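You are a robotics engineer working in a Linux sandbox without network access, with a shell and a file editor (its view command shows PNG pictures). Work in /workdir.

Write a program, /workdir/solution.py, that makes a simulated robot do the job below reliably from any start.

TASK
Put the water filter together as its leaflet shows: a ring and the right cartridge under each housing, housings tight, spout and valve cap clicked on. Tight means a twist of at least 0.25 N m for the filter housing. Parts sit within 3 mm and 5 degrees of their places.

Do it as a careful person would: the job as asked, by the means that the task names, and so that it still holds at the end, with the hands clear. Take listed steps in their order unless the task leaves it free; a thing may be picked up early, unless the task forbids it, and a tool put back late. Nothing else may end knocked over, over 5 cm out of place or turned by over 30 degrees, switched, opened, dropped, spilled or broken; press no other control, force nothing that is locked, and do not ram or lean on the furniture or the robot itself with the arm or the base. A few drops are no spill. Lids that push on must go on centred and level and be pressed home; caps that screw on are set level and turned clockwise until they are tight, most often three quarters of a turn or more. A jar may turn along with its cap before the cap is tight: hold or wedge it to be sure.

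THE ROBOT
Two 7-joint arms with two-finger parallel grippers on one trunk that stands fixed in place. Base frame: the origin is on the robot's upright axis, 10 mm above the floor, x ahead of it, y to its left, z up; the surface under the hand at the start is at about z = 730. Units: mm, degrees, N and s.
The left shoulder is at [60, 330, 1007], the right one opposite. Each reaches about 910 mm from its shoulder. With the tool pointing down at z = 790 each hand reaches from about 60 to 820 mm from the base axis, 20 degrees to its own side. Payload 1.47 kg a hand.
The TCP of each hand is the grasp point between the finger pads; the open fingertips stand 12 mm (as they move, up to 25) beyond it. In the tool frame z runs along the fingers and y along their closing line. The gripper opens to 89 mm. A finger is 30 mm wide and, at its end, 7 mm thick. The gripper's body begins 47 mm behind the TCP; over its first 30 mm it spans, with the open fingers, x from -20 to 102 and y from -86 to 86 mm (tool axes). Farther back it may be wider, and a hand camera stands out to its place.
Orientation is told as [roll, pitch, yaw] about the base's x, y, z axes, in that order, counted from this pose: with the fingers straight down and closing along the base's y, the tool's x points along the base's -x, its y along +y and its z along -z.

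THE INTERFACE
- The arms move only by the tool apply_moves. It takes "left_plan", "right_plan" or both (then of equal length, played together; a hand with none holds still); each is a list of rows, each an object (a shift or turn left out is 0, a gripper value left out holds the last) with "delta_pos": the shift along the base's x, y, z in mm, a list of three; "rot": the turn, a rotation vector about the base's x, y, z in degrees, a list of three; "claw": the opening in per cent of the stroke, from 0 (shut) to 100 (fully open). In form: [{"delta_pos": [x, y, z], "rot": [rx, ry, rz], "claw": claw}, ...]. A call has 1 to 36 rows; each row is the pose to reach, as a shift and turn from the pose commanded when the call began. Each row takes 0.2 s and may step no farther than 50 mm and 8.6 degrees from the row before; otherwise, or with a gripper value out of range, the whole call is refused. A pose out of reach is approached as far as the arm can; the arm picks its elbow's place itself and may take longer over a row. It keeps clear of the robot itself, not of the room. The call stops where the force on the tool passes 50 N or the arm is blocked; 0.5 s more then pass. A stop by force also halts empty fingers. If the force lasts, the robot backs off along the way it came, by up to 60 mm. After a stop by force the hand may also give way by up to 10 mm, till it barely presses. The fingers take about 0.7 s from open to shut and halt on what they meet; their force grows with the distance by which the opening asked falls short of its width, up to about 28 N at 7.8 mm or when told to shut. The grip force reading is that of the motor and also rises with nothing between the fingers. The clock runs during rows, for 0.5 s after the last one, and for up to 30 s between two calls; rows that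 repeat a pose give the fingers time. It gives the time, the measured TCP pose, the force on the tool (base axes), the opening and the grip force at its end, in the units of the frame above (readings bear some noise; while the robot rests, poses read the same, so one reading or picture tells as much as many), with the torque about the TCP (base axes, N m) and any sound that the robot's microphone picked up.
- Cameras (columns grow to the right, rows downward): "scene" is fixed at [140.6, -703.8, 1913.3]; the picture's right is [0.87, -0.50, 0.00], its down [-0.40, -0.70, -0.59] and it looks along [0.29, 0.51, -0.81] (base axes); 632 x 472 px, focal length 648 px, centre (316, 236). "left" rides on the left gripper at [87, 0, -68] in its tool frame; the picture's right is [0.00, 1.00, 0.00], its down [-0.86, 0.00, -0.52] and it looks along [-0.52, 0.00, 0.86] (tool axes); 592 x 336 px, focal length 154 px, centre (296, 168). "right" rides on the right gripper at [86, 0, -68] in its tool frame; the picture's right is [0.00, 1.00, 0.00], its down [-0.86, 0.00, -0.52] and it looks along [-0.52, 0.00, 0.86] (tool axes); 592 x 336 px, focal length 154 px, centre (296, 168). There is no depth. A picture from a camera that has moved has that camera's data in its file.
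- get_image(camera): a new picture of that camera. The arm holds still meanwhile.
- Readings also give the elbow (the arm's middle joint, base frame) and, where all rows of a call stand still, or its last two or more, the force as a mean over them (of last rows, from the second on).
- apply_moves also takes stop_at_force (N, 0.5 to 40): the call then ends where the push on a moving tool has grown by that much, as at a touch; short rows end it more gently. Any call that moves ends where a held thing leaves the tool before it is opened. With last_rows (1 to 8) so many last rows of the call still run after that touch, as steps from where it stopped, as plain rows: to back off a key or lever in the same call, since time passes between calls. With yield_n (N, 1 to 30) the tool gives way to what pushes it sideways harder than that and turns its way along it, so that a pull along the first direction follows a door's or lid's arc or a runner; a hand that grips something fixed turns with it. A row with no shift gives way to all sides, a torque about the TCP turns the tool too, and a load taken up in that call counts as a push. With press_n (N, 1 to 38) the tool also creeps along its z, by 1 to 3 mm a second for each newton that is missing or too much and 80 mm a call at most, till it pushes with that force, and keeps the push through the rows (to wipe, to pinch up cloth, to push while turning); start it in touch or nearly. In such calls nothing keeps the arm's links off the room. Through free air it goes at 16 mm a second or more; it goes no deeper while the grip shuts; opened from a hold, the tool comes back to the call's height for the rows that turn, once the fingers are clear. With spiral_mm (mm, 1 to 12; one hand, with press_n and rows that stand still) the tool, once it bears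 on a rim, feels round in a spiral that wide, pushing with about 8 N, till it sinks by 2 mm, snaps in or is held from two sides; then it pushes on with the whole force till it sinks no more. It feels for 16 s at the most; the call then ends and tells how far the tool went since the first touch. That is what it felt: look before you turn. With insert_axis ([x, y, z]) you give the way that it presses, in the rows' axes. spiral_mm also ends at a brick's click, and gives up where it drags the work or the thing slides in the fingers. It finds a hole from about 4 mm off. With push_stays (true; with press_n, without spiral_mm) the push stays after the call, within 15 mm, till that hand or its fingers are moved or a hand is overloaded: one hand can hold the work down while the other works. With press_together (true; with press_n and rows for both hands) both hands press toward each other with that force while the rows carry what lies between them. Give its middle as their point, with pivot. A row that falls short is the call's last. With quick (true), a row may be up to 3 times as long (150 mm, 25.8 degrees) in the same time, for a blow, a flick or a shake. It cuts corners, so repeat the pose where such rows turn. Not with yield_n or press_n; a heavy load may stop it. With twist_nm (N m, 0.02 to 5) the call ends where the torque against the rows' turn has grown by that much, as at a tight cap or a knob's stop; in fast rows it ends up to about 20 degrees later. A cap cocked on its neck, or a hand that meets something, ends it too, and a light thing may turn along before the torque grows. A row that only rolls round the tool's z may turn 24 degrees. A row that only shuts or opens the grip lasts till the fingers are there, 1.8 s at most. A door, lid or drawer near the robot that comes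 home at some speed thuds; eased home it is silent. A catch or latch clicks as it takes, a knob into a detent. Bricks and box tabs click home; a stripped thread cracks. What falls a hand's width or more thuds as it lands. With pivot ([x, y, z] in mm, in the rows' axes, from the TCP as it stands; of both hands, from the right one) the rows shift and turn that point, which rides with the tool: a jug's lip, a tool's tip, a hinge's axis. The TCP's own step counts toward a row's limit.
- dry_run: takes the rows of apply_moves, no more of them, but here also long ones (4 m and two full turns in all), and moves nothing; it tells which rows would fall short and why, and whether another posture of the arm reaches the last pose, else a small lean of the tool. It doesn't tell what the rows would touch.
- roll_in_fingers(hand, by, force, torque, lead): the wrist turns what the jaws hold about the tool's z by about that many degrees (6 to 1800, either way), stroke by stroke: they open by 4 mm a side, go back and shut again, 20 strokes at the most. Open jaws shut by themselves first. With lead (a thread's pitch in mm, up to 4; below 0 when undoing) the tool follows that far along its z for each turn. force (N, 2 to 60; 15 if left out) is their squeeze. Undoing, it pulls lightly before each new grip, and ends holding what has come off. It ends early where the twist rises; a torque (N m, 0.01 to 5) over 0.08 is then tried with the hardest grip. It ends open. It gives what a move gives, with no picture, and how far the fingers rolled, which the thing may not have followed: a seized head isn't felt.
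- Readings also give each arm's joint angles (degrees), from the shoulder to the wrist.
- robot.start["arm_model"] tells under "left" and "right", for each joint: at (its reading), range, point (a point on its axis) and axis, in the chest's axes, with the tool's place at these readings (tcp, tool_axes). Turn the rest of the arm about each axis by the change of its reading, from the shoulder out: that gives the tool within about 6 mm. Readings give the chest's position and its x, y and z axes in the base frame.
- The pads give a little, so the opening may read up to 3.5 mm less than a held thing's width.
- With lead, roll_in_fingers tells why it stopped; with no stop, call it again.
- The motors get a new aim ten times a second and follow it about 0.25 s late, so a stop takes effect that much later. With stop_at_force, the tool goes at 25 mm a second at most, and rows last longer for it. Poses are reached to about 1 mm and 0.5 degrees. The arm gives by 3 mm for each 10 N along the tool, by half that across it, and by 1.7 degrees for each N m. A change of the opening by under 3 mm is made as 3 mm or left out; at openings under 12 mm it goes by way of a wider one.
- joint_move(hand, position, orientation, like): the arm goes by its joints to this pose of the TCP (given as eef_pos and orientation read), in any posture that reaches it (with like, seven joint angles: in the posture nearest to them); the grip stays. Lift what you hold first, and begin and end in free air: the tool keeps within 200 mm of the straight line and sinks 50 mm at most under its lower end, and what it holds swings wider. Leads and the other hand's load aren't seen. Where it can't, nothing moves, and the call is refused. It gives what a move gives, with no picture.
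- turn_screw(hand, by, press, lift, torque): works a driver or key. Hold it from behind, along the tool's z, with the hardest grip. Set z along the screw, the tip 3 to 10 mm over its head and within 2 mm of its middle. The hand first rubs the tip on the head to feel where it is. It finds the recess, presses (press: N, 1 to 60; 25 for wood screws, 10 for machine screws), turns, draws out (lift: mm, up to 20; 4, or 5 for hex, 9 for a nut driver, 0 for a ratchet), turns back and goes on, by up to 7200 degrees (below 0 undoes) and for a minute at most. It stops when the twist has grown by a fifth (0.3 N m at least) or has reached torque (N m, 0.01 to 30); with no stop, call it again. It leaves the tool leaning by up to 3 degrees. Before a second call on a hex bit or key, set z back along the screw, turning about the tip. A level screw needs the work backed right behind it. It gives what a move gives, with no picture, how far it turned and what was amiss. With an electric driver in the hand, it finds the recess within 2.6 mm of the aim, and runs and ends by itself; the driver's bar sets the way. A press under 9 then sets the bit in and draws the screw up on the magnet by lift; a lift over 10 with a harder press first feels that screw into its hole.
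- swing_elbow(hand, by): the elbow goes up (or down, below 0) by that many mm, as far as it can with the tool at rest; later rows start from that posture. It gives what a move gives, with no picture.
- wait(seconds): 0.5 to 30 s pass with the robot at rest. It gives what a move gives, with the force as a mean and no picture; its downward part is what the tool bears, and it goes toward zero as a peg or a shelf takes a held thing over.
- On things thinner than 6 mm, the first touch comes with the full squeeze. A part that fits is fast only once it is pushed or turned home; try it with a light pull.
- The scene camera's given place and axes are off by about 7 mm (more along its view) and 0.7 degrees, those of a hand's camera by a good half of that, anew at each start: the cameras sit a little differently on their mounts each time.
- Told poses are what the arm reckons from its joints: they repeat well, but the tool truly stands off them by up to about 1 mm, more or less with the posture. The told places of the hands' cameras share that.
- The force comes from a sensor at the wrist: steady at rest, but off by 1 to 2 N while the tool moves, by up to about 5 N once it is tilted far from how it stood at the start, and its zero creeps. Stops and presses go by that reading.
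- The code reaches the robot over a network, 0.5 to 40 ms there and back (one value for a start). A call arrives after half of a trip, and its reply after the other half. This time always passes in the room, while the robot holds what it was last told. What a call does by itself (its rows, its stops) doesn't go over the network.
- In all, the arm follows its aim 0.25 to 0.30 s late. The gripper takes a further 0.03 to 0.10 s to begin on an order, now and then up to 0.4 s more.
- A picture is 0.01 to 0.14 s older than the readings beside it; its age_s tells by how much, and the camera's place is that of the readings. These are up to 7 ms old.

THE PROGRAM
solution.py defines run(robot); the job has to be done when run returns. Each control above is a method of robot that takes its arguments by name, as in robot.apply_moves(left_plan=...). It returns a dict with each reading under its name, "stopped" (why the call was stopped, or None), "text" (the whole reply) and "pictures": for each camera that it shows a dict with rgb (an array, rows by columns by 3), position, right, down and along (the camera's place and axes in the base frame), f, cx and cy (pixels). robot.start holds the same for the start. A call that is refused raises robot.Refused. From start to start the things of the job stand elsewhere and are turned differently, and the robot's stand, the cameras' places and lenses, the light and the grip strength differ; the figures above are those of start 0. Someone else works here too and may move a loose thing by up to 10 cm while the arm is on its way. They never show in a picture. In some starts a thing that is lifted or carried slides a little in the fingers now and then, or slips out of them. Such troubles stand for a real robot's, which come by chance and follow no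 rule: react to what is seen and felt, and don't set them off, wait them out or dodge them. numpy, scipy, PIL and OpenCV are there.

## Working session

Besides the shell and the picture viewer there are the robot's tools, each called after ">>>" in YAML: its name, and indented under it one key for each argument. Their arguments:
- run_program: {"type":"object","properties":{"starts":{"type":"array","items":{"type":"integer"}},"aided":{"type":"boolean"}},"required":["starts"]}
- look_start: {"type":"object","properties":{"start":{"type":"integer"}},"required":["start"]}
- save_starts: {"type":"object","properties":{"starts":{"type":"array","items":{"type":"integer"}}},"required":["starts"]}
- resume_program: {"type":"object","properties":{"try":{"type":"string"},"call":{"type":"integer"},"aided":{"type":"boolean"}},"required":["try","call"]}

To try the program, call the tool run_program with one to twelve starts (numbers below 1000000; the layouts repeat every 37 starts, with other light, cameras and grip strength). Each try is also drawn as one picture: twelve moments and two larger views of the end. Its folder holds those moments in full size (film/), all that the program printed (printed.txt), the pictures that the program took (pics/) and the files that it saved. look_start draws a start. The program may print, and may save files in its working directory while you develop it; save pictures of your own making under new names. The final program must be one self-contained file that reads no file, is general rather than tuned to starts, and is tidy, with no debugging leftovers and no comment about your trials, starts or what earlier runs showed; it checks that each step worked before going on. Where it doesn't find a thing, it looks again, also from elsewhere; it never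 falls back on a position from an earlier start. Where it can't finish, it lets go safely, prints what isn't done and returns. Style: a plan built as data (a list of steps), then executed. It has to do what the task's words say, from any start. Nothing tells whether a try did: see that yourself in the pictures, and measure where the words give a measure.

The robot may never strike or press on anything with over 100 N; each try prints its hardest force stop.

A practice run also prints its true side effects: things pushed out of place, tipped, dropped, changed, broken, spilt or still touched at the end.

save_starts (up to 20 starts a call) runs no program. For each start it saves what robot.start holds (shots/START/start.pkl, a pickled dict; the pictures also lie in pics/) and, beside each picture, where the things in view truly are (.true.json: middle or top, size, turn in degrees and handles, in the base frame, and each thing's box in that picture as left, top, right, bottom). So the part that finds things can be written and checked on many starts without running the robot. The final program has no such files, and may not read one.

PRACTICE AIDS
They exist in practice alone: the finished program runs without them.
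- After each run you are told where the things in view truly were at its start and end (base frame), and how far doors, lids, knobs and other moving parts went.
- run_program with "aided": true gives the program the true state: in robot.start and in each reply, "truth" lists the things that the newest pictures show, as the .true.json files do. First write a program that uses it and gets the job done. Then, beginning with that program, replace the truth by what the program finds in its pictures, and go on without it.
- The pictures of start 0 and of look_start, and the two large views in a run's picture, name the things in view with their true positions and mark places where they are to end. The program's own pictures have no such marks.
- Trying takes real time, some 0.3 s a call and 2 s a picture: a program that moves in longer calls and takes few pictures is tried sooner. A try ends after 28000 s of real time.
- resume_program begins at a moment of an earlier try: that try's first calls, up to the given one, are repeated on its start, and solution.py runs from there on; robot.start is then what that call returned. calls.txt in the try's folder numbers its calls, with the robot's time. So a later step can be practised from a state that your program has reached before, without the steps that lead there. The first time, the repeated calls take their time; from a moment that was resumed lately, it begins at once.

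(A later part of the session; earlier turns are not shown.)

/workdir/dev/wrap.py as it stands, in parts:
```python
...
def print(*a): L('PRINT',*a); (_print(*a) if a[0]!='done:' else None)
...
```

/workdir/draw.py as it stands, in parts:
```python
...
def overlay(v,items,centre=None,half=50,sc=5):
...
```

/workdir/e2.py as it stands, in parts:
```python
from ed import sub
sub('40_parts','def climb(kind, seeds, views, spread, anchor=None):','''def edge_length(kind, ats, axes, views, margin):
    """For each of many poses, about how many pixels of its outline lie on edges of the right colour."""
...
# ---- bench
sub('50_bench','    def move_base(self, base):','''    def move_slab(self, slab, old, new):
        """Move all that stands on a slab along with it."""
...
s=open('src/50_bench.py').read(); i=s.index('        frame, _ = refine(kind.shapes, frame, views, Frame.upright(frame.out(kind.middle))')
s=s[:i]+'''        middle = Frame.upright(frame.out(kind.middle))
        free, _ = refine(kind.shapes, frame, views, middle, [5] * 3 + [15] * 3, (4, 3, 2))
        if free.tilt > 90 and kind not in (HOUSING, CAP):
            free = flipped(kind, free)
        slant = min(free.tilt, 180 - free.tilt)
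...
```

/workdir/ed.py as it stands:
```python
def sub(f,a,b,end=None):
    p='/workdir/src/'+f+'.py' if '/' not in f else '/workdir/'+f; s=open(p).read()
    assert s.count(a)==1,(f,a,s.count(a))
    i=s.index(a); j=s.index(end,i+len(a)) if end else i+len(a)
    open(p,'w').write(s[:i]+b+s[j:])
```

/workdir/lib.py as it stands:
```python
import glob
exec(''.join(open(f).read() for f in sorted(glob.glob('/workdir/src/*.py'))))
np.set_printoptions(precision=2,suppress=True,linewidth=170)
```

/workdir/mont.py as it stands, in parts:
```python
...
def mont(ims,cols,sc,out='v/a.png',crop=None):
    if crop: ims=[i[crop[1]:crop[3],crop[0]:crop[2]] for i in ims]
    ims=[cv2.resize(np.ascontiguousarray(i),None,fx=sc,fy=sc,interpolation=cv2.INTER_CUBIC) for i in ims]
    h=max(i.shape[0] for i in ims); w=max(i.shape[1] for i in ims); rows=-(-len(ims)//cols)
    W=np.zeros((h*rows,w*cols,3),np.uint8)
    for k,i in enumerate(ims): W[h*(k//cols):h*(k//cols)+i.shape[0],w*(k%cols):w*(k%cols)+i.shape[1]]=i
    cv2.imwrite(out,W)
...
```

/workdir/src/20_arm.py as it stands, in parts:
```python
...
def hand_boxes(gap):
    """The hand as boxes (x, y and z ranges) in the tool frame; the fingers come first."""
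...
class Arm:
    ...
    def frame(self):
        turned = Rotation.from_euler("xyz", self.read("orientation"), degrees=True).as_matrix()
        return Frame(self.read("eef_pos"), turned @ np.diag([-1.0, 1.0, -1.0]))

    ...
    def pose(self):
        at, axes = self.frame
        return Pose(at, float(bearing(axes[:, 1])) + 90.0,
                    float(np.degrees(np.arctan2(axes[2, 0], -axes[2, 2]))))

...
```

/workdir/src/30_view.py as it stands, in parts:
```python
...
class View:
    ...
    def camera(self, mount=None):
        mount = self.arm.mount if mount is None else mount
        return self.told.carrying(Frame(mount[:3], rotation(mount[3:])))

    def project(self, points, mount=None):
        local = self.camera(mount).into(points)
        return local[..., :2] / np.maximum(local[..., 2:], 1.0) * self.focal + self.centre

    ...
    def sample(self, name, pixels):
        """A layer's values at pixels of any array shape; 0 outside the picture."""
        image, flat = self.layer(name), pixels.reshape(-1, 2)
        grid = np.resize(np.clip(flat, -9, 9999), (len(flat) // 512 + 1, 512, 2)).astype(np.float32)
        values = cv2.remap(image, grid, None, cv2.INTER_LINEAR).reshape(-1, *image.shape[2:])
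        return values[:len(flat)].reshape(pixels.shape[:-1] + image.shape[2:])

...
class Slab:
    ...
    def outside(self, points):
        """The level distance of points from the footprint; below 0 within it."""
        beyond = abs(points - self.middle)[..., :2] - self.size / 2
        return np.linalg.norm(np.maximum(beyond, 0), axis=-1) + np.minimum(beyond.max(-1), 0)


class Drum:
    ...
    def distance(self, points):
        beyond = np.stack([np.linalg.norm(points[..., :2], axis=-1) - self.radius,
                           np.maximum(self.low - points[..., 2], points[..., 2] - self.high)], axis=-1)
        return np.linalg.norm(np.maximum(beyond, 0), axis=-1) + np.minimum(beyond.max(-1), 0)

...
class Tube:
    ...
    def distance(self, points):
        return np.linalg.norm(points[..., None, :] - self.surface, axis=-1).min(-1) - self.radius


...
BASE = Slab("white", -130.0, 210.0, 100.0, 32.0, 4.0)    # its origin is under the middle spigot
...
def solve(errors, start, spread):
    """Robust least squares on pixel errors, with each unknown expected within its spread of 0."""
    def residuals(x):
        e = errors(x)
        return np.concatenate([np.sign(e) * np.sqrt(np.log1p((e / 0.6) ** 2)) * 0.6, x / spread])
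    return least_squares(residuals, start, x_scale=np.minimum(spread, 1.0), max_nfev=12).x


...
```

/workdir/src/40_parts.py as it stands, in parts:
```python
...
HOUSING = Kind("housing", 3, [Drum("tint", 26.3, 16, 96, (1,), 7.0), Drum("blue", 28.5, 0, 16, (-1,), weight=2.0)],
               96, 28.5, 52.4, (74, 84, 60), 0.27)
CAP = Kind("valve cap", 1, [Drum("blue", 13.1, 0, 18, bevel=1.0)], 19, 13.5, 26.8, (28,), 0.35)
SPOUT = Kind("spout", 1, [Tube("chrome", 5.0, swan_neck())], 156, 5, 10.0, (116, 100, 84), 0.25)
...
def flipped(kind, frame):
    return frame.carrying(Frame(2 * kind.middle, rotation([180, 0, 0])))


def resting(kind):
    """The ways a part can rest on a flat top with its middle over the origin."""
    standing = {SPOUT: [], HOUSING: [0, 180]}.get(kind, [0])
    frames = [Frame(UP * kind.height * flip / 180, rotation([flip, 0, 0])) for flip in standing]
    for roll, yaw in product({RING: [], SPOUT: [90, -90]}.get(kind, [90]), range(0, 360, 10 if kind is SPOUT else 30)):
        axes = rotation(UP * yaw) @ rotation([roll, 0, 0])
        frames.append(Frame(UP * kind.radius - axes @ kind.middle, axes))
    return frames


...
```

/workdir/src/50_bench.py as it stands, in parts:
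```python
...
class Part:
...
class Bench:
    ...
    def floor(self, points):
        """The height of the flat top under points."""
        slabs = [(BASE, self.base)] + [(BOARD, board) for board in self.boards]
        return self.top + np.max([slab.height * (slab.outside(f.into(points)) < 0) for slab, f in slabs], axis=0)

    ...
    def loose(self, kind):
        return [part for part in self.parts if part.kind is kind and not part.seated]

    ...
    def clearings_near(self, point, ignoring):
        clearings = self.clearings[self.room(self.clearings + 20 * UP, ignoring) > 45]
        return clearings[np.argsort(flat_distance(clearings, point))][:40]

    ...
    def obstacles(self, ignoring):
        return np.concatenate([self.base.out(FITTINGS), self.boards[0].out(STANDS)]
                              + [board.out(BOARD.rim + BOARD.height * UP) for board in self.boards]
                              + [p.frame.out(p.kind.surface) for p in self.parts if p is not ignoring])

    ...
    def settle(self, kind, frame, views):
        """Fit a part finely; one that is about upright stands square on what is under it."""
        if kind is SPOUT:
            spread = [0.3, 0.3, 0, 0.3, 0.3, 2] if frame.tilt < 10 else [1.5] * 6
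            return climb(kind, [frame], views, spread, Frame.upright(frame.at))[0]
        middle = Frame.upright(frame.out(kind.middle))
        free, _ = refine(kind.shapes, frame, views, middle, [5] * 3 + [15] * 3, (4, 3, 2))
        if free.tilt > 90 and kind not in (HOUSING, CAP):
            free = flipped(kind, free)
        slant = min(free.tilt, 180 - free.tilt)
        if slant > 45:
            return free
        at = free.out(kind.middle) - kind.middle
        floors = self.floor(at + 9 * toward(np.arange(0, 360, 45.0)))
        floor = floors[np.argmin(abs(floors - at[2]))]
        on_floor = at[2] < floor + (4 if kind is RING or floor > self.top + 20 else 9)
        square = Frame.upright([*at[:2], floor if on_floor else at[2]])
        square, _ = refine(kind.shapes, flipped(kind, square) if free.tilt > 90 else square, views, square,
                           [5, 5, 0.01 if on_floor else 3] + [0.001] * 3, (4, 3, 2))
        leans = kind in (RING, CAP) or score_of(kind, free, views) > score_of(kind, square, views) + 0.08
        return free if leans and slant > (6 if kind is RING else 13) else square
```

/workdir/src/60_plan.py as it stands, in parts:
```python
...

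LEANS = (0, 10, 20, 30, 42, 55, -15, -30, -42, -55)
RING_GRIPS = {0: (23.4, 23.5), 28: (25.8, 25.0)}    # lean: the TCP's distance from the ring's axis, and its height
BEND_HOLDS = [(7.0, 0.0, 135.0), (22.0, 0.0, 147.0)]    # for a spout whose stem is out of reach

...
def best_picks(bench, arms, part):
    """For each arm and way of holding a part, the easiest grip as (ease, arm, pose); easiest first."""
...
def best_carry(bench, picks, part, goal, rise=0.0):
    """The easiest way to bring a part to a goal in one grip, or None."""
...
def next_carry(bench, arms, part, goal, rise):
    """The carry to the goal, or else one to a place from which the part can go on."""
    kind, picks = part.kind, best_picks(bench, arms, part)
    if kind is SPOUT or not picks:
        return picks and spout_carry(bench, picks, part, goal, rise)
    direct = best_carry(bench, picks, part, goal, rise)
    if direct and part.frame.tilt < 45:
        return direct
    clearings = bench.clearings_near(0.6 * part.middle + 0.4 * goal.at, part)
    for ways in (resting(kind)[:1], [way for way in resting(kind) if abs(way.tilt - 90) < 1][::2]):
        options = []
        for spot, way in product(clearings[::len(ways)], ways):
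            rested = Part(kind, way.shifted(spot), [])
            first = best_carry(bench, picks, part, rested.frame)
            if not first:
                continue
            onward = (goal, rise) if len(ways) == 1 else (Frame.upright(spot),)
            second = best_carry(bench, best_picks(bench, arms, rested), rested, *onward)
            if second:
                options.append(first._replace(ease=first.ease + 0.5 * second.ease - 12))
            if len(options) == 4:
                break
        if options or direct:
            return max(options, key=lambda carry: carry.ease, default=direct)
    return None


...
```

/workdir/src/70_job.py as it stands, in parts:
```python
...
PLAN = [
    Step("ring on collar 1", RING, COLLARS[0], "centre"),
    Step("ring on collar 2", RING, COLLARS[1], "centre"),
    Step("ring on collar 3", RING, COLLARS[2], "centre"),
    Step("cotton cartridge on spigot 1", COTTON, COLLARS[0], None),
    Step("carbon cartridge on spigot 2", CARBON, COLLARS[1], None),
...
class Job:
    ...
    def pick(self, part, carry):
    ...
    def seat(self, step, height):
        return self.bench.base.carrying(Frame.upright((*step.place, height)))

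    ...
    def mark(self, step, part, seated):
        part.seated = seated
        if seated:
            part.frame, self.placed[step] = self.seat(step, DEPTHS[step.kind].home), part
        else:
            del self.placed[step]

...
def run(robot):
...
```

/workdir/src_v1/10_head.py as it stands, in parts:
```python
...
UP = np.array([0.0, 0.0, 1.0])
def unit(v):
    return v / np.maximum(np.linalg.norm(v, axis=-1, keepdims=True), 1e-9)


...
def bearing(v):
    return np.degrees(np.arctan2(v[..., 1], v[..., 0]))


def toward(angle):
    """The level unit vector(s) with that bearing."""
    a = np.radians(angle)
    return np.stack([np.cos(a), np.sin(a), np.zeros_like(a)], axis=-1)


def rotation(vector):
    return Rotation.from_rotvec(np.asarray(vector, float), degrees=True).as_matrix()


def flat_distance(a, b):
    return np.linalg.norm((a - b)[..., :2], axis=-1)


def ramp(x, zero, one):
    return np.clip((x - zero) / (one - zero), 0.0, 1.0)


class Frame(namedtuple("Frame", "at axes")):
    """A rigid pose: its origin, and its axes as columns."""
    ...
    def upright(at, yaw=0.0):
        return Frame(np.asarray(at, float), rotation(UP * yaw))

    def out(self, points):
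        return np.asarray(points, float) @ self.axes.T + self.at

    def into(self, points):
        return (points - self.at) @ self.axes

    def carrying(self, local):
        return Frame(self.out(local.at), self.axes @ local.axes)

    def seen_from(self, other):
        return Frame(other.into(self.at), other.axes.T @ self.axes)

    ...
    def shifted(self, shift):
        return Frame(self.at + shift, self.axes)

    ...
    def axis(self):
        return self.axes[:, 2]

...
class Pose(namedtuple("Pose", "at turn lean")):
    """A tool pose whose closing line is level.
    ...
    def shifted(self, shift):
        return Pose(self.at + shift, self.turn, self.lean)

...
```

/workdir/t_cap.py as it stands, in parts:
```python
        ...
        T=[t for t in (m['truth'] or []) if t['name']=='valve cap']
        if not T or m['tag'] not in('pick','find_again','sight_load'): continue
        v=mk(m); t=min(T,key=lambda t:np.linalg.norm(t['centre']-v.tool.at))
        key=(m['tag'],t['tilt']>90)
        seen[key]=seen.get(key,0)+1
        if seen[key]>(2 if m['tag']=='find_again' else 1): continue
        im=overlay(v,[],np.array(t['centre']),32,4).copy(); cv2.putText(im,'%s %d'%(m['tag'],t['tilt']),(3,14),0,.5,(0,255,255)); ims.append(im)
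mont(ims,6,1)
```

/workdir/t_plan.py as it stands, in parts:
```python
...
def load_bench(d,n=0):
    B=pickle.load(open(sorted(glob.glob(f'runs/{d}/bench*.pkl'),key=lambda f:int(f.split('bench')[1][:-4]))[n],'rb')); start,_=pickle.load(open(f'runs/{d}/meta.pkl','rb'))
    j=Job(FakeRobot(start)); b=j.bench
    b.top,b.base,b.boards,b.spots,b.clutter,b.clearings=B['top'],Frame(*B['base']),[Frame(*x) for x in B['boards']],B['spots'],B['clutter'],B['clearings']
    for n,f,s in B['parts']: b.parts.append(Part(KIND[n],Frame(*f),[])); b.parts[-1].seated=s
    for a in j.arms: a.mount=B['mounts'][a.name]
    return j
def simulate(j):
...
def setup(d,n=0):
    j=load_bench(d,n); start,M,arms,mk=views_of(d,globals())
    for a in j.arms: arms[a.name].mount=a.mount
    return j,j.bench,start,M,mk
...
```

View /workdir/v/a.png

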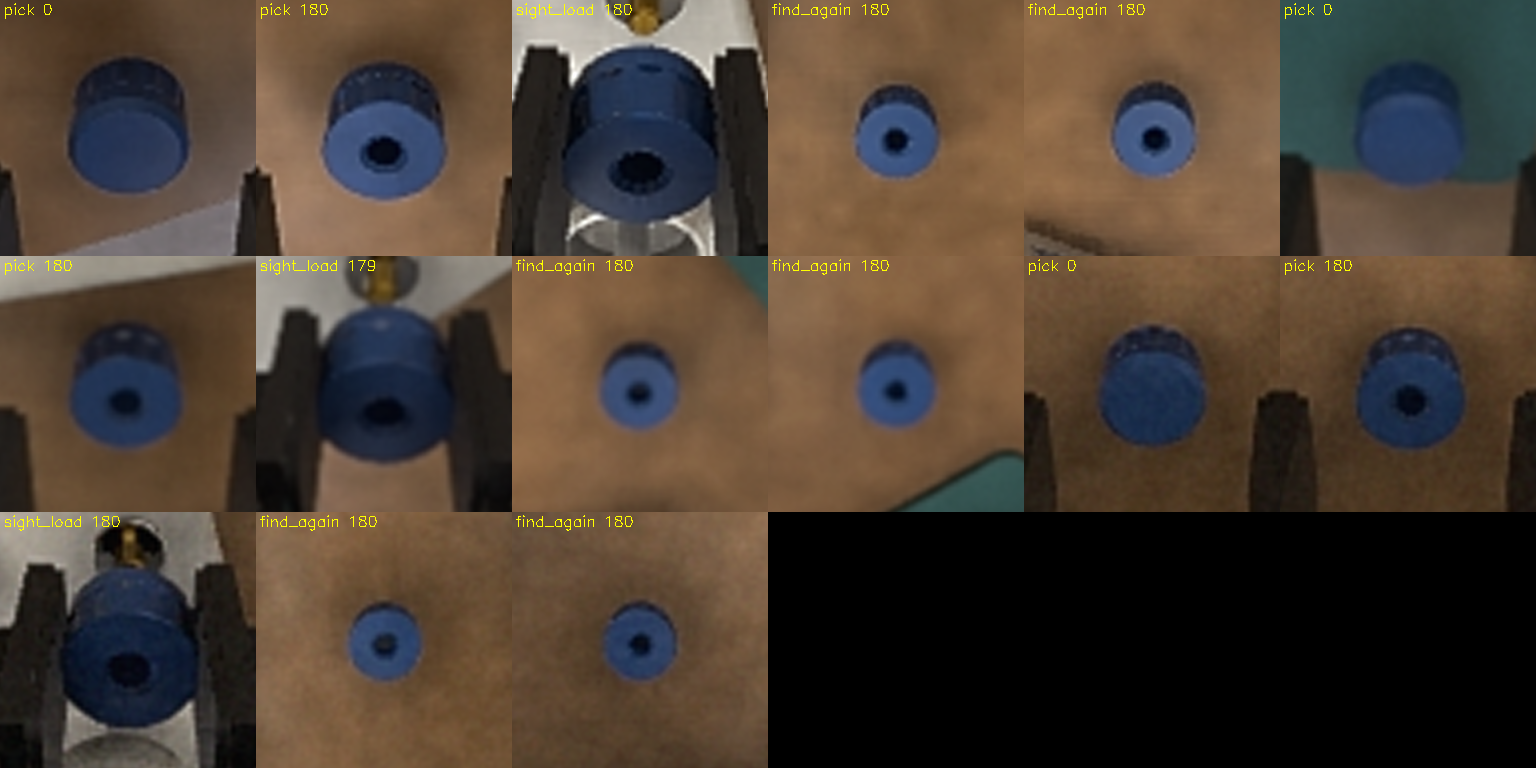

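```bash
cd /workdir && grep -n "^## " runs/013_start1/log.txt | cut -c1-190 | sed -n '/pick spout/,$p' | head -60; for s in 2 7 10; do grep -n "follow_base (\|PRINT" runs/013_start$s/log.txt | cut -c1-150 | tail -22 | head -14; done
```

```text
145:## > pick spout [ 659.3 -350.2  834.6] ease 15.0 right lean 0/-1 roll -8/57 goal [573.  -95.3 783.6]
150:## > still_there 
151:## < still_there (True, '0.88', 'ERR [-0.8 -0.5 -0.9] tilt 0.7/1')
156:## < pick (array([  2.6,   0. , 115.2]), array([ -1. ,   0. , -57.3]))
157:## > insert 
158:## DROP spout 7
161:## PRINT spout clicked on: dropped on purpose
162:## > recover 
164:## > overview 
179:## > take_stock 
180:## < take_stock [('cera', [361.0, 379.0, 795.0], 0), ('carb', [636.0, 298.0, 803.0], 0), ('cott', [546.0, 291.0, 803.0], 0), ('hous', [450.0, 371.0, 805.0], 0), ('hous', [630.0, 383.0, 8
181:## > pick spout [ 614.2 -351.1  764.4] ease 12.2 right lean -15/-15 roll 22/-105 goal [680.  -85.  753.6]
186:## > still_there 
187:## < still_there (True, '0.28', 'ERR [-0.9 -1.7 -1.3] tilt 89.4/92')
192:## < pick (array([87.4,  0. , -0.1]), array([-55.5,   0. ,  14.2]))
193:## > set_down 
195:## > sight_load None
197:## < sight_load (array([87.4,  0. , -0.1]), array([-55.5,   0. ,  14.2]), '', 'ERR [-0.   1.6 -0.6] tilt 89.5/92')
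202:## > find_again 
207:## < find_again (array([681.1,  -8.1, 761.3]), '0.64', 'ERR [ 0.1 -0.2  2.1] tilt 94.0/92')
208:## > pick spout [681.1  -8.1 761.3] ease 11.9 left lean 42/-52 roll -110/-66 goal [572.8 -95.5 783.6]
213:## > still_there 
214:## < still_there (True, '0.57', 'ERR [-0.8  0.5  2.2] tilt 94.9/92')
220:## < pick (array([80.4,  0. , 87.5]), array([-45.9,   0. , -34.3]))
221:## > insert 
223:## > sight_load None
225:## < sight_load (array([80.4,  0. , 87.5]), array([-45.9,   0. , -34.3]), '', 'ERR [-0.7 -1.3  0.2] tilt 0.4/2')
226:## > follow_base 
227:## < follow_base (array([563.7,  42.1, 776.6]), '-97.2', 'share 0.69', [([564.0, 41.0, 777.0], -97.0)])
230:## > sink 
236:## < sink (np.False_, 'foot 53.1')
237:## > gauge [80.4  0.  87.5]
242:## < gauge [82.9 -0.  89.4]
245:## > sink 
251:## < sink (np.False_, 'foot 49.7')
256:## > sink 
262:## < sink (np.True_, 'foot 36.9')
263:## < insert foot 36.9
266:## > pick spout [572.5 -94.8 861.6] ease 15.4 left lean 10/10 roll -20/-65 goal [572.5 -94.8 783.6]
269:## > still_there 
270:## < still_there (True, '0.26', 'ERR [-8.8 -3.6  1.4] tilt 1.5/0')
275:## < pick (array([-17.2,   0. , 114.2]), array([  8.8,  -0. , -56.6]))
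276:## > insert 
278:## > sight_load None
280:## < sight_load (array([-17.2,   0. , 114.2]), array([  8.8,  -0. , -56.6]), '', 'ERR [-6.2  3.2  1.6] tilt 0.2/1')
281:## > follow_base 
282:## < follow_base (array([564.8,  41.8, 776.6]), '-96.7', 'share 0.56', [([565.0, 41.0, 777.0], -97.0)])
285:## > sink 
287:## < sink (np.True_, 'foot 36.4')
288:## < insert foot 36.4
289:## > push_home 
308:## > click 
309:## PRINT done: spout clicked on
979:## < follow_base (array([ 544.4, -143.5,  772.5]), '29.7', 'share 0.52', [([546.0, -143.0, 773.0], 30.0)])
1000:## PRINT valve cap clicked on: the valve cap does not go onto its seat
1035:## < follow_base (array([ 544.8, -143.5,  772.5]), '29.8', 'share 0.53', [([546.0, -143.0, 773.0], 30.0)])
1063:## < follow_base (array([ 544.9, -143.4,  772.5]), '29.8', 'share 0.53', [([546.0, -143.0, 773.0], 30.0)])
1090:## < follow_base (array([ 544.9, -143.5,  772.5]), '29.8', 'share 0.53', [([546.0, -143.0, 773.0], 30.0)])
1111:## PRINT valve cap clicked on: the valve cap does not go onto its seat
1146:## < follow_base (array([ 544.6, -143.6,  772.5]), '29.8', 'share 0.53', [([546.0, -143.0, 773.0], 30.0)])
1173:## < follow_base (array([ 545. , -143.4,  772.5]), '29.8', 'share 0.51', [([546.0, -143.0, 773.0], 30.0)])
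1200:## < follow_base (array([ 544.7, -143.4,  772.5]), '29.8', 'share 0.52', [([546.0, -143.0, 773.0], 30.0)])
1223:## PRINT valve cap clicked on: the valve cap does not go onto its seat
1258:## < follow_base (array([ 544.9, -143.5,  772.5]), '29.8', 'share 0.52', [([546.0, -143.0, 773.0], 30.0)])
1284:## < follow_base (array([ 544.8, -143.6,  772.5]), '29.8', 'share 0.53', [([546.0, -143.0, 773.0], 30.0)])
1310:## < follow_base (array([ 544.7, -143.6,  772.5]), '29.9', 'share 0.51', [([546.0, -143.0, 773.0], 30.0)])
1334:## PRINT valve cap clicked on: the valve cap does not go onto its seat
641:## PRINT valve cap clicked on: the valve cap does not go onto its seat
676:## < follow_base (array([ 514.8, -155. ,  769. ]), '-35.0', 'share 0.94', [([515.0, -155.0, 770.0], -35.0)])
700:## < follow_base (array([ 514.4, -155.3,  769. ]), '-35.0', 'share 0.95', [([515.0, -155.0, 770.0], -35.0)])
725:## < follow_base (array([ 514.6, -155.3,  769. ]), '-35.0', 'share 0.96', [([515.0, -155.0, 770.0], -35.0)])
745:## PRINT valve cap clicked on: the valve cap does not go onto its seat
780:## < follow_base (array([ 514.9, -155.2,  769. ]), '-34.9', 'share 0.75', [([515.0, -155.0, 770.0], -35.0)])
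806:## < follow_base (array([ 515. , -155.1,  769. ]), '-35.0', 'share 0.75', [([515.0, -155.0, 770.0], -35.0)])
831:## < follow_base (array([ 514.8, -155.1,  769. ]), '-35.0', 'share 0.75', [([515.0, -155.0, 770.0], -35.0)])
849:## PRINT valve cap clicked on: the valve cap does not go onto its seat
884:## < follow_base (array([ 515. , -155.1,  769. ]), '-35.0', 'share 0.76', [([515.0, -155.0, 770.0], -35.0)])
911:## < follow_base (array([ 515. , -155.2,  769. ]), '-35.0', 'share 0.76', [([515.0, -155.0, 770.0], -35.0)])
936:## < follow_base (array([ 514.8, -155. ,  769. ]), '-35.0', 'share 0.75', [([515.0, -155.0, 770.0], -35.0)])
955:## PRINT valve cap clicked on: the valve cap does not go onto its seat
990:## < follow_base (array([ 514. , -155.1,  769. ]), '-35.0', 'share 0.53', [([515.0, -155.0, 770.0], -35.0)])
729:## < follow_base (array([ 622.6, -136.5,  760.3]), '60.3', 'share 0.81', [([623.0, -137.0, 760.0], 60.0)])
759:## < follow_base (array([ 622.8, -136.6,  760.3]), '60.3', 'share 0.77', [([623.0, -137.0, 760.0], 60.0)])
789:## < follow_base (array([ 622.6, -136.1,  760.3]), '60.1', 'share 0.75', [([623.0, -137.0, 760.0], 60.0)])
813:## PRINT valve cap clicked on: the valve cap does not go onto its seat
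848:## < follow_base (array([ 622.6, -136.6,  760.3]), '60.4', 'share 0.75', [([623.0, -137.0, 760.0], 60.0)])
877:## < follow_base (array([ 622.7, -136.6,  760.3]), '60.4', 'share 0.81', [([623.0, -137.0, 760.0], 60.0)])
907:## < follow_base (array([ 623. , -136. ,  760.3]), '60.3', 'share 0.78', [([623.0, -137.0, 760.0], 60.0)])
931:## PRINT valve cap clicked on: the valve cap does not go onto its seat
966:## < follow_base (array([ 622.8, -136.3,  760.3]), '60.3', 'share 0.82', [([623.0, -137.0, 760.0], 60.0)])
993:## < follow_base (array([ 622.7, -136.6,  760.3]), '60.3', 'share 0.78', [([623.0, -137.0, 760.0], 60.0)])
1024:## < follow_base (array([ 622.7, -136.4,  760.3]), '60.3', 'share 0.77', [([623.0, -137.0, 760.0], 60.0)])
1050:## PRINT valve cap clicked on: the valve cap does not go onto its seat
1085:## < follow_base (array([ 622.3, -136.1,  760.3]), '60.3', 'share 0.56', [([623.0, -137.0, 760.0], 60.0)])
1117:## < follow_base (array([ 621.8, -135.9,  760.3]), '60.4', 'share 0.32', [([623.0, -137.0, 760.0], 60.0)])
```

```bash
cd /workdir && cat > t_x.py <<'E'
from lib import *
f=Frame.upright([500,100,730],60.3)
for i in range(34):
    f=f.carrying(Frame(np.zeros(3),rotation([1e-5,1e-5,.05]))).carrying(f.seen_from(f))
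    if i%4==1 or i>29: print(i,abs(f.axes.T@f.axes-np.eye(3)).max())
E
python t_x.py; grep -n "take_stock \[" runs/013_start3/log.txt | sed -n 2p | cut -c200-600; cat > t_x.py <<'E'
import sys; sys.argv=sys.argv[:1]
from t_plan import *; from draw import *; from mont import mont
j,b,start,M,mk=setup('013_start3',1)
ms=[m for m in M if m['tag']=='overview'][6:12]; ims=[]
for m in ms:
    T=[t for t in m['truth'] if t['name']=='valve cap']
    if T: print(T[0]['centre'],T[0]['tilt']); ims.append(overlay(mk(m),[],np.array(T[0]['centre']),32,5))
mont(ims,3,1)
E
python t_x.py
```

```text
1 2.886579864025407e-15
5 2.4713564528155985e-13
9 2.002420451674425e-11
13 1.621747403035556e-09
17 1.313441984063246e-07
21 1.0637529424428749e-05
25 0.0008618937289752715
29 0.07227425384675579
30 0.2329206436814224
31 0.8749098352728355
32 5.6153935364928635
33 298.06784345405663
 ('hous', [430.0, 277.0, 788.0], 0), ('seal', [561.0, -344.0, 751.0], 0), ('seal', [472.0, -333.0, 750.0], 0), ('seal', [384.0, -322.0, 750.0], 0), ('valv', [381.0, -324.0, 755.0], 34), ('spou', [550.0, -428.0, 818.0], 1)]
[381.0, -323.0, 757.0] 33
[381.0, -323.0, 757.0] 33
[381.0, -323.0, 757.0] 33
[381.0, -323.0, 757.0] 33
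[381.0, -323.0, 757.0] 33
[381.0, -323.0, 757.0] 33
```

View /workdir/v/a.png

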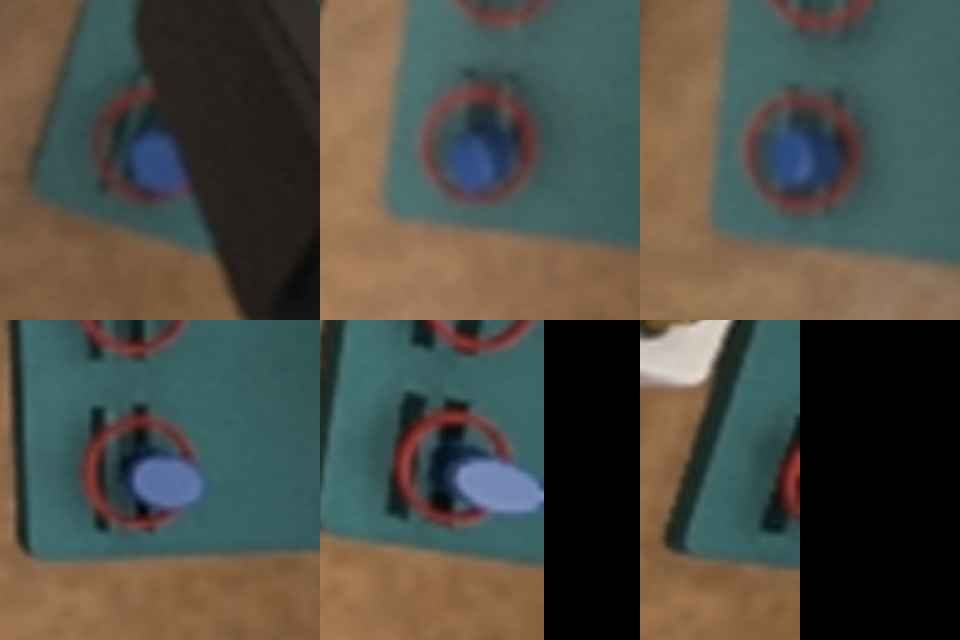

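```bash
cd /workdir && cat > e3.py <<'E'
from ed import sub
sub('10_head',"Frame(other.into(self.at), other.axes.T @ self.axes)","Frame(other.into(self.at), np.linalg.solve(other.axes, self.axes))")
sub('40_parts',"19, 13.5, 26.8, (28,), 0.35)","19, 13.5, 26.8, (9.5,), 0.35)")
sub('40_parts','''def resting(kind):''','''def hole_down(frame, views):
    """A cap's frame, turned over if need be so that its foot is the end with the hole."""
    vote, spokes = 0.0, toward(np.arange(0, 360, 30.0))
    for view, (end, z) in product(views, ((-1, 0), (1, CAP.height))):
        eye = frame.into(view.camera().at) - z * UP
        pixels = np.array([view.project(frame.out(radius * spokes + z * UP)) for radius in (2, 8.5)])
        middle, face = np.log(view.sample("rgb", pixels)[..., 2] + 1)
        weight = ramp(end * unit(eye)[2], 0.15, 0.7) * view.sample("open", pixels).min() / (eye @ eye)
        vote += weight * end * (np.median(face) - np.quantile(middle, 0.25) - 0.2)
    return flipped(CAP, frame) if vote > 0 else frame


def resting(kind):''')
sub('50_bench','''        if free.tilt > 90 and kind not in (HOUSING, CAP):
            free = flipped(kind, free)
''','''        if kind is CAP:
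            free = hole_down(free, views)
        elif free.tilt > 120 and kind is not HOUSING:
            free = flipped(kind, free)
''')
sub('60_plan',"LEANS = (0, 10, 20, 30, 42, 55, -15, -30, -42, -55)","LEANS = (0, 10, 20, 30, 42, 55, 60, -15, -30, -42, -55)")
sub('60_plan','''BEND_HOLDS =''','''CAP_GRIPS = {0: 18.5, 4: 22.0, 8: 26.0}             # rank: how far the cap's middle is beyond the TCP
BEND_HOLDS =''')
sub('60_plan','''            continue
        holds = [UP * (kind.height / 2 if hold > kind.height and frame.tilt > 50 else hold) for hold in kind.holds]
        ranks = range(len(holds))
''','''            continue
        if kind is CAP:
            for (rank, beyond), lean in product(CAP_GRIPS.items(), LEANS):
                at = part.middle - beyond * Pose(part.middle, turn, lean).frame.axis
                yield (rank, lean, turn * (abs(frame.axis[2]) < 0.997)), pose(at, turn, lean, 1.5)
            continue
        holds, ranks = [UP * hold for hold in kind.holds], range(len(kind.holds))
''')
sub('60_plan',"rested = Part(kind, way.shifted(spot), [])","rested = Part(kind, way.shifted(spot + 4 * UP * (kind is CAP)), [])")
E
python e3.py; cat > t_x.py <<'E'
import sys; sys.argv=sys.argv[:1]
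from t_plan import *
import lib
spokes=toward(np.arange(0,360,30.))
for d in ('013_start2','013_start7','013_start10','013_start5','013_start3'):
    j,b,start,M,mk=setup(d,1); o={}
    for m in M[:80]:
        T=[t for t in (m['truth'] or []) if t['name']=='valve cap']
        if not T or m['tag'] not in('pick','find_again','sight_load','overview'): continue
        v=mk(m); t=T[0]
        if 10<t['tilt']<170: continue
        f=Frame.upright(np.array(t['centre'])-CAP.middle)
        px=np.array([v.project(f.out(r*spokes+19*UP)) for r in (2,8.5)]); mi,fa=np.log(v.sample('rgb',px)[...,2]+1)
        if v.sample('open',px).min()>.9: o.setdefault((m['tag'],t['tilt']>90),[]).append('%.2f@%.0f'%(np.median(fa)-np.quantile(mi,.25),np.linalg.norm(v.camera().at-f.at)))
    for k in sorted(o): print(d,k,*o[k][:9])
    p=b.loose(CAP)[0]; p.frame=b.settle(CAP,p.frame,[mk(m) for m in [m for m in M if m['tag']=='overview'][6:12]]); print('tilt',p.frame.tilt)
    PLAN[:]=[s for s in PLAN if s.kind is CAP]; t=time.time(); print(simulate(j),time.time()-t)
E
python t_x.py
```

```text
013_start2 ('find_again', True) 1.59@218 1.56@218 1.53@218 1.55@218 1.67@218 1.35@218 1.48@219 1.45@218 1.46@217
013_start2 ('overview', False) -0.07@746 -0.04@556 -0.03@447 -0.00@391
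013_start2 ('overview', True) 0.62@414 0.99@425 1.03@489 1.34@543 1.06@753 0.86@467 1.00@498 0.87@559 1.37@555
013_start2 ('pick', False) 0.03@150
013_start2 ('pick', True) 1.70@151 1.69@152 1.47@150 1.59@152 1.57@151 1.54@150
013_start2 ('sight_load', True) 1.55@123 1.56@122 1.57@122 1.10@121 1.49@123 1.49@123 1.29@123 1.18@122 1.23@123
tilt 180.0
['val FAIL'] 23.6463885307312
013_start7 ('find_again', True) 1.05@230 1.07@231 1.32@230 1.03@231 1.18@231 1.02@231 1.16@230 0.88@231 1.20@231
013_start7 ('overview', False) -0.06@733 -0.03@548 -0.02@428 -0.02@396
013_start7 ('overview', True) 0.42@444 0.49@421 0.60@451 0.30@581 0.15@807 0.42@505 0.44@445 0.57@493 0.38@639
013_start7 ('pick', False) -0.01@162
013_start7 ('pick', True) 1.04@163 1.43@163 1.26@162 1.09@162 1.22@162 1.14@162
013_start7 ('sight_load', True) 1.13@133 1.03@133 0.99@133 0.92@132 1.08@133 1.09@134 1.09@133 1.23@133 1.10@133
tilt 180.0
['val FAIL'] 21.963338136672974
013_start10 ('find_again', True) 0.95@246 1.23@246 1.05@231 1.42@231 1.30@230 1.33@231 1.42@231 0.95@230 1.27@231
013_start10 ('overview', False) -0.07@707 -0.07@528 -0.01@423 0.01@417
013_start10 ('overview', True) 0.72@533 0.71@435 0.56@417 0.43@712 0.81@508 0.64@554 0.52@566 0.55@714 0.77@777
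013_start10 ('pick', False) 0.03@170
013_start10 ('pick', True) 1.11@170 1.10@177 1.13@177 1.05@172 1.07@179 1.18@177
013_start10 ('sight_load', True) 1.08@137 1.04@137 1.05@137 1.17@136 0.94@141 0.86@141 0.90@141 0.90@141 0.62@144
tilt 180.0
['val FAIL'] 17.334028005599976
013_start5 ('find_again', False) 0.00@182 -0.01@260
013_start5 ('overview', False) -0.05@661 -0.03@496 -0.00@424 0.01@407 -0.02@408 -0.03@555 -0.05@615 -0.05@408 -0.07@556
013_start5 ('pick', False) 0.02@166 0.02@159 -0.00@272 -0.01@130 0.02@271
013_start5 ('sight_load', False) -0.08@131 0.01@164 -0.01@259
tilt 0.0
['val R0 13'] 1.9985339641571045
013_start3 ('overview', False) -0.04@736 -0.07@485 -0.08@415
013_start3 ('pick', False) -0.04@140
tilt 37.313135865452224
['val R-15 8'] 0.41869211196899414
```

```bash
cd /workdir && cat > t_x.py <<'E'
import sys; sys.argv=sys.argv[:1]
from t_plan import *
for lean in (-55,-48,-42,-35,-30,42,48,55,60,66):
    tool=Pose(np.zeros(3),0,lean).frame; c=tool.out([list(product(*box)) for box in hand_boxes(40)])[...,2].min(1); print(lean,(c-c[0]).round()[[2,4,6,8,9,11,12,13,14,15]])
for d in ('013_start2',):
    j,b,start,M,mk=setup(d,1); o={}
    p=b.loose(CAP)[0]; p.frame=flipped(CAP,p.frame)
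    picks=best_picks(b,j.arms,p); print([(round(e),a.name[0],q.lean,round(q.turn)) for e,a,q in picks])
    for spot in b.clearings_near(p.middle,p)[::8]:
        for way in [way for way in resting(CAP) if abs(way.tilt - 90) < 1]:
            r=Part(CAP,way.shifted(spot+4*UP),[]); c=best_carry(b,picks,p,r.frame); c2=best_carry(b,best_picks(b,j.arms,r),r,Frame.upright(spot+4*UP))
            print(spot,round(bearing(way.axis)),c and (c.pick.lean,round(c.place.lean)),c2 and (c2.pick.lean,round(c2.place.lean)))
        break
E
python t_x.py
```

```text
-55 [ 10.  22.  30.  34.  37.  37.  38.  78.  88. -31.]
-48 [ 12.  25.  35.  42.  43.  48.  49.  96. 110. -17.]
-42 [ 13.  28.  39.  47.  47.  57.  58. 111. 128.  -5.]
-35 [ 15.  31.  43.  53.  52.  66.  68. 127. 147.   8.]
-30 [ 16.  33.  45.  57.  55.  72.  74. 137. 159.  18.]
42 [ 13.  28.  39.  47.  47.  42.  58. 111. 128. 109.]
48 [ 12.  25.  35.  42.  43.  31.  49.  96. 110. 110.]
55 [ 10.  22.  30.  34.  37.  19.  38.  78.  88. 109.]
60 [  9.  19.  26.  29.  32.   9.  30.  64.  72. 108.]
66 [  7.  15.  21.  22.  26.  -2.  19.  46.  51. 105.]
[(8, 'r', 0, 15), (7, 'r', 10, 60), (7, 'r', -15, 15), (7, 'r', 20, 75), (7, 'r', 30, 300), (6, 'r', -30, 315), (6, 'l', 30, 330), (6, 'r', 0, 15), (6, 'r', 42, 90), (6, 'r', 10, 60), (5, 'r', -15, 15), (5, 'r', 20, 75), (5, 'r', 30, 300), (5, 'r', 55, 105), (5, 'l', 42, 0), (5, 'r', 60, 105), (5, 'r', -30, 315), (5, 'l', 30, 300), (4, 'r', 0, 15), (4, 'r', 42, 75), (4, 'r', 10, 60), (4, 'r', -15, 15), (4, 'r', 20, 75), (4, 'r', 30, 300), (4, 'l', 42, 0), (4, 'r', 55, 105), (3, 'r', 60, 105), (3, 'r', -30, 315), (3, 'l', 30, 300), (3, 'r', 42, 75), (2, 'r', 55, 105), (2, 'l', 42, 0), (2, 'r', 60, 105)]
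[ 680.   -290.    744.49] -90 (60, -30) None
[ 680.   -290.    744.49] -60 (60, -30) None
[ 680.   -290.    744.49] -30 None None
[ 680.   -290.    744.49] 0 None None
[ 680.   -290.    744.49] 30 None None
[ 680.   -290.    744.49] 60 (60, -30) None
[ 680.   -290.    744.49] 90 (60, -30) (55, -35)
[ 680.   -290.    744.49] 120 (60, -30) (55, -35)
[ 680.   -290.    744.49] 150 None None
[ 680.   -290.    744.49] 180 None None
[ 680.   -290.    744.49] -150 None None
[ 680.   -290.    744.49] -120 (60, -30) None
```

```bash
cd /workdir && cat t_syn.py; ls -d runs/*/bench*.pkl | cut -d/ -f2 | uniq | tr '\n' ' '; cat > e3.py <<'E'
from ed import sub
sub('60_plan','''    clearings = bench.clearings_near(0.6 * part.middle + 0.4 * goal.at, part)
''','''    clearings = bench.clearings_near(0.6 * part.middle + 0.4 * goal.at, part) + 4 * UP * (kind is CAP)
    for ways in (resting(kind)[:1], [way for way in resting(kind) if abs(way.tilt - 90) < 1]):
        options = []
        for spot, way in product(clearings[::1 + len(ways) // 2], ways):
            rested = Part(kind, way.shifted(spot), [])
''','''            first = best_carry(''')
E
python e3.py; sed -n '/^def next_carry/,/^def path_to/p' src/60_plan.py
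```

```text
# planner on all layouts from the saved truth
import sys,json; args=sys.argv[1:]; sys.argv=sys.argv[:1]
from t_plan import *
def syn(s):
    st=pickle.load(open(f'shots/{s}/start.pkl','rb')); T={(t['name'],tuple(t['centre'])):t for f in glob.glob(f'shots/{s}/pics/*.true.json') for t in (lambda x:x if isinstance(x,list) else x['things'])(json.load(open(f))) if 'centre' in t}; T=list(T.values())
    j=Job(FakeRobot(st)); b=j.bench; b.base=true_base(T); b.top=b.base.at[2]
    bo={t['name']:Frame.upright([*t['centre'][:2],b.top],t['yaw']) for t in T if 'board' in t['name']}
    sp=[t for t in T if 'spout' in t['name']][0]; h=Frame.upright(sp['centre'],sp['yaw']).out([-36,0,0])
    b.boards=[bo.get('seal board') or Frame.upright([h[0]-HOLDER[0],h[1]-HOLDER[1],b.top])]*2
    b.boards[0]=min(b.boards[0],reverse(BOARD,b.boards[0]),key=lambda f:flat_distance(f.out((*HOLDER,0)),h))
    b.clutter=np.zeros((0,3)); c=grid(np.arange(430,760,40),np.arange(-500,500,40),b.top).reshape(-1,3)
    b.clearings=c[np.min([sl.outside(f.into(c)) for sl,f in [(BASE,b.base)]+[(BOARD,x) for x in b.boards]],0)>48]
    for st_ in PLAN[:9]: p=Part(st_.kind,None,[]); b.parts.append(p); j.mark(st_,p,True)
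    b.parts.append(Part(SPOUT,Frame.upright(b.boards[0].out((*HOLDER,8)),sp['yaw']),[]))
    cp=[t for t in T if 'cap' in t['name']]
    if cp: b.parts.append(Part(CAP,Frame.upright(np.array(cp[0]['centre'])-CAP.middle),[]))
    return j
if __name__=='__main__':
  P=list(PLAN)
  for s in map(int,args) if args else range(37):
    PLAN[:]=P
    try: j=syn(s)
    except Exception as e: print(s,repr(e)); continue
    sl=[max(a.slack(Pose(j.seat(st,36+88+30).at,t,0)) for a in j.arms for t in range(0,360,30)) for st in P[6:9]]
    PLAN[:]=P[9:]; t=time.time(); print(s,'%.0f'%min(sl),'|'.join(simulate(j)),'%.0fs'%(time.time()-t),flush=True)
010_start21 010_start4 011_start0 011_start10 011_start17 011_start27 011_start29 011_start32 011_start35 011_start8 012_start10 012_start17 012_start18 012_start21 012_start26 012_start36 013_start1 013_start10 013_start2 013_start3 013_start5 013_start7 def next_carry(bench, arms, part, goal, rise):
    """The carry to the goal, or else one to a place from which the part can go on."""
    kind, picks = part.kind, best_picks(bench, arms, part)
    if kind is SPOUT or not picks:
        return picks and spout_carry(bench, picks, part, goal, rise)
    direct = best_carry(bench, picks, part, goal, rise)
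    if direct and part.frame.tilt < 45:
        return direct
    clearings = bench.clearings_near(0.6 * part.middle + 0.4 * goal.at, part) + 4 * UP * (kind is CAP)
    for ways in (resting(kind)[:1], [way for way in resting(kind) if abs(way.tilt - 90) < 1]):
        options = []
        for spot, way in product(clearings[::1 + len(ways) // 2], ways):
            rested = Part(kind, way.shifted(spot), [])
            first = best_carry(bench, picks, part, rested.frame)
            if not first:
                continue
            onward = (goal, rise) if len(ways) == 1 else (Frame.upright(spot),)
            second = best_carry(bench, best_picks(bench, arms, rested), rested, *onward)
            if second:
                options.append(first._replace(ease=first.ease + 0.5 * second.ease - 12))
            if len(options) == 4:
                break
        if options or direct:
            return max(options, key=lambda carry: carry.ease, default=direct)
    return None


def path_to(bench, arm, goal, gap, part=None, load=None):
```

```bash
cd /workdir && cat > t_drop.py <<'E'
import sys; args=sys.argv[1:]; sys.argv=sys.argv[:1]
from t_plan import *
from multiprocessing import Pool
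P=list(PLAN)
def case(d,k,seed):
    rng=np.random.default_rng(seed); j=load_bench(d); b=j.bench
    for st in P[:k]: j.mark(st,b.loose(st.kind)[0],True)
    st=P[k]; kind=st.kind
    if not b.loose(kind): return None
    p=b.loose(kind)[0]; a,g=p.middle,j.seat(st,0).at
    while True:
        at=a+rng.uniform(0,1)*(g-a)+rng.normal(size=3)*60; at[2]=b.floor(at)
        ways=resting(kind); w=ways[rng.integers(len(ways))]
        if kind is CAP and rng.random()<.6: w=flipped(CAP,ways[0])
        f=Frame.upright(at,rng.uniform(0,360)).carrying(w)
        if kind.distance(f.into(np.concatenate([b.obstacles(p),b.clutter]))).min()>-0.1 and (f.out(kind.surface)[:,2]-b.floor(f.out(kind.surface))).min()>-1 and flat_distance(b.clutter,at).min()>50 and flat_distance(b.spots,at).min()<10: break
    p.frame=f; return j,p,st
def one(a):
    c=case(*a)
    if not c: return a,['none'],0,''
    j,p,st=c; info='%s tilt %.0f floor %.0f base %.0f'%(p.middle.round(),p.frame.tilt,j.bench.floor(p.middle)-j.bench.top,BASE.outside(j.bench.base.into(p.middle)))
    PLAN[:]=[st]; t=time.time(); return a,simulate(j),time.time()-t,info
if __name__=='__main__':
    D=sorted({f.split('/')[1] for f in glob.glob('runs/01[0-3]*/bench*.pkl')})
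    for k in map(int,args):
        R=Pool(2).map(one,[(d,k,100*i+s) for i,d in enumerate(D) for s in range(2)],1)
        bad=[r for r in R if 'FAIL' in r[1][-1] or '>' in r[1][-1]]
        print(P[k].title,'fail',len(bad),'of',len(R),'time max %.0f mean %.0f'%(max(r[2] for r in R),np.mean([r[2] for r in R])),'stages',np.bincount([len(r[1]) for r in R]))
        for r in bad: print('  ',r[0],r[1],'%.0f'%r[2],r[3])
E
export OMP_NUM_THREADS=1; timeout 570 python t_drop.py 9 1 4 7 10
```

```text
(no output)
```

```bash
cd /workdir && export OMP_NUM_THREADS=1; cat > t_x.py <<'E'
import sys; sys.argv=sys.argv[:1]
from t_drop import *
import faulthandler; faulthandler.dump_traceback_later(50,exit=True)
for s in range(4): print(one(('011_start0',9,s)),flush=True)
E
python t_x.py
```

```text
(('011_start0', 9, 0), ['val R60>-30LIE 2', 'val R55>-35rest 4', 'val L0 14'], 45.474836587905884, '[ 463. -140.  740.] tilt 180 floor 0 base 84')Timeout (0:00:50)!
Thread 0x00007eff71721780 (most recent call first):
  File "<string>", line 199 in posture
  File "<string>", line 212 in slack
  File "<string>", line 1080 in <genexpr>
  File "<string>", line 1080 in ease
  File "<string>", line 1160 in best_place
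  File "<string>", line 1172 in best_carry
  File "<string>", line 1211 in next_carry
  File "/workdir/t_plan.py", line 19 in simulate
  File "/workdir/t_drop.py", line 22 in one
  File "/workdir/t_x.py", line 4 in <module>
```

```bash
cd /workdir && export OMP_NUM_THREADS=1; cat > t_x.py <<'E'
import sys; sys.argv=sys.argv[:1]
from t_drop import *
import cProfile,pstats
cProfile.run("print(one(('011_start0',9,0)))",'/tmp/p'); pstats.Stats('/tmp/p').sort_stats('cumtime').print_stats(24)
E
python t_x.py | cut -c1-150 | tail -30; uptime; ps aux --sort=-%cpu | head -4 | cut -c1-150
```

```text
   Ordered by: cumulative time
   List reduced from 265 to 24 due to restriction <24>

   ncalls  tottime  percall  cumtime  percall filename:lineno(function)
        1    0.000    0.000   67.797   67.797 {built-in method builtins.exec}
        1    0.000    0.000   67.797   67.797 <string>:1(<module>)
        1    0.000    0.000   67.797   67.797 /workdir/t_drop.py:18(one)
        1    0.000    0.000   67.789   67.789 /workdir/t_plan.py:11(simulate)
        3    0.001    0.000   67.789   22.596 <string>:1198(next_carry)
    85582    0.525    0.000   54.817    0.001 <string>:1078(ease)
       83    0.014    0.000   54.398    0.655 <string>:1166(best_carry)
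     4016    0.254    0.000   54.043    0.013 <string>:1152(best_place)
331115/85589    0.143    0.000   44.294    0.001 {built-in method builtins.min}
   331108    0.196    0.000   44.205    0.000 <string>:1080(<genexpr>)
   249428   12.333    0.000   43.905    0.000 <string>:193(posture)
   245526    0.361    0.000   43.593    0.000 <string>:210(slack)
  2077842    7.799    0.000   20.943    0.000 <string>:46(toward)
   502884    4.573    0.000   17.545    0.000 <string>:109(frame)
       19    0.028    0.001   13.385    0.704 <string>:1142(best_picks)
    23856    0.017    0.000    7.478    0.000 <string>:1086(<genexpr>)
    17476    4.263    0.000    7.386    0.000 <string>:1029(box_distance)
   748284    1.712    0.000    5.053    0.000 <string>:34(unit)
    74362    0.595    0.000    4.403    0.000 <string>:1044(holding)
   988247    4.282    0.000    4.282    0.000 {method 'reduce' of 'numpy.ufunc' objects}
    85582    0.310    0.000    4.209    0.000 <string>:1063(way_out)


 01:54:38 up  4:15,  0 users,  load average: 1.08, 1.47, 1.01
USER       PID %CPU %MEM    VSZ   RSS TTY      STAT START   TIME COMMAND
root      3198  0.3  0.0      0     0 ?        I    Jan03   0:35 [kdamond.0]
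root         1  0.3  0.3  65660 13516 ?        S<Ll Jan03   0:47 /process_api --firecracker-init --addr 0.0.0.0:2024 --max-ws-buffer-size 32768 --bloc
```

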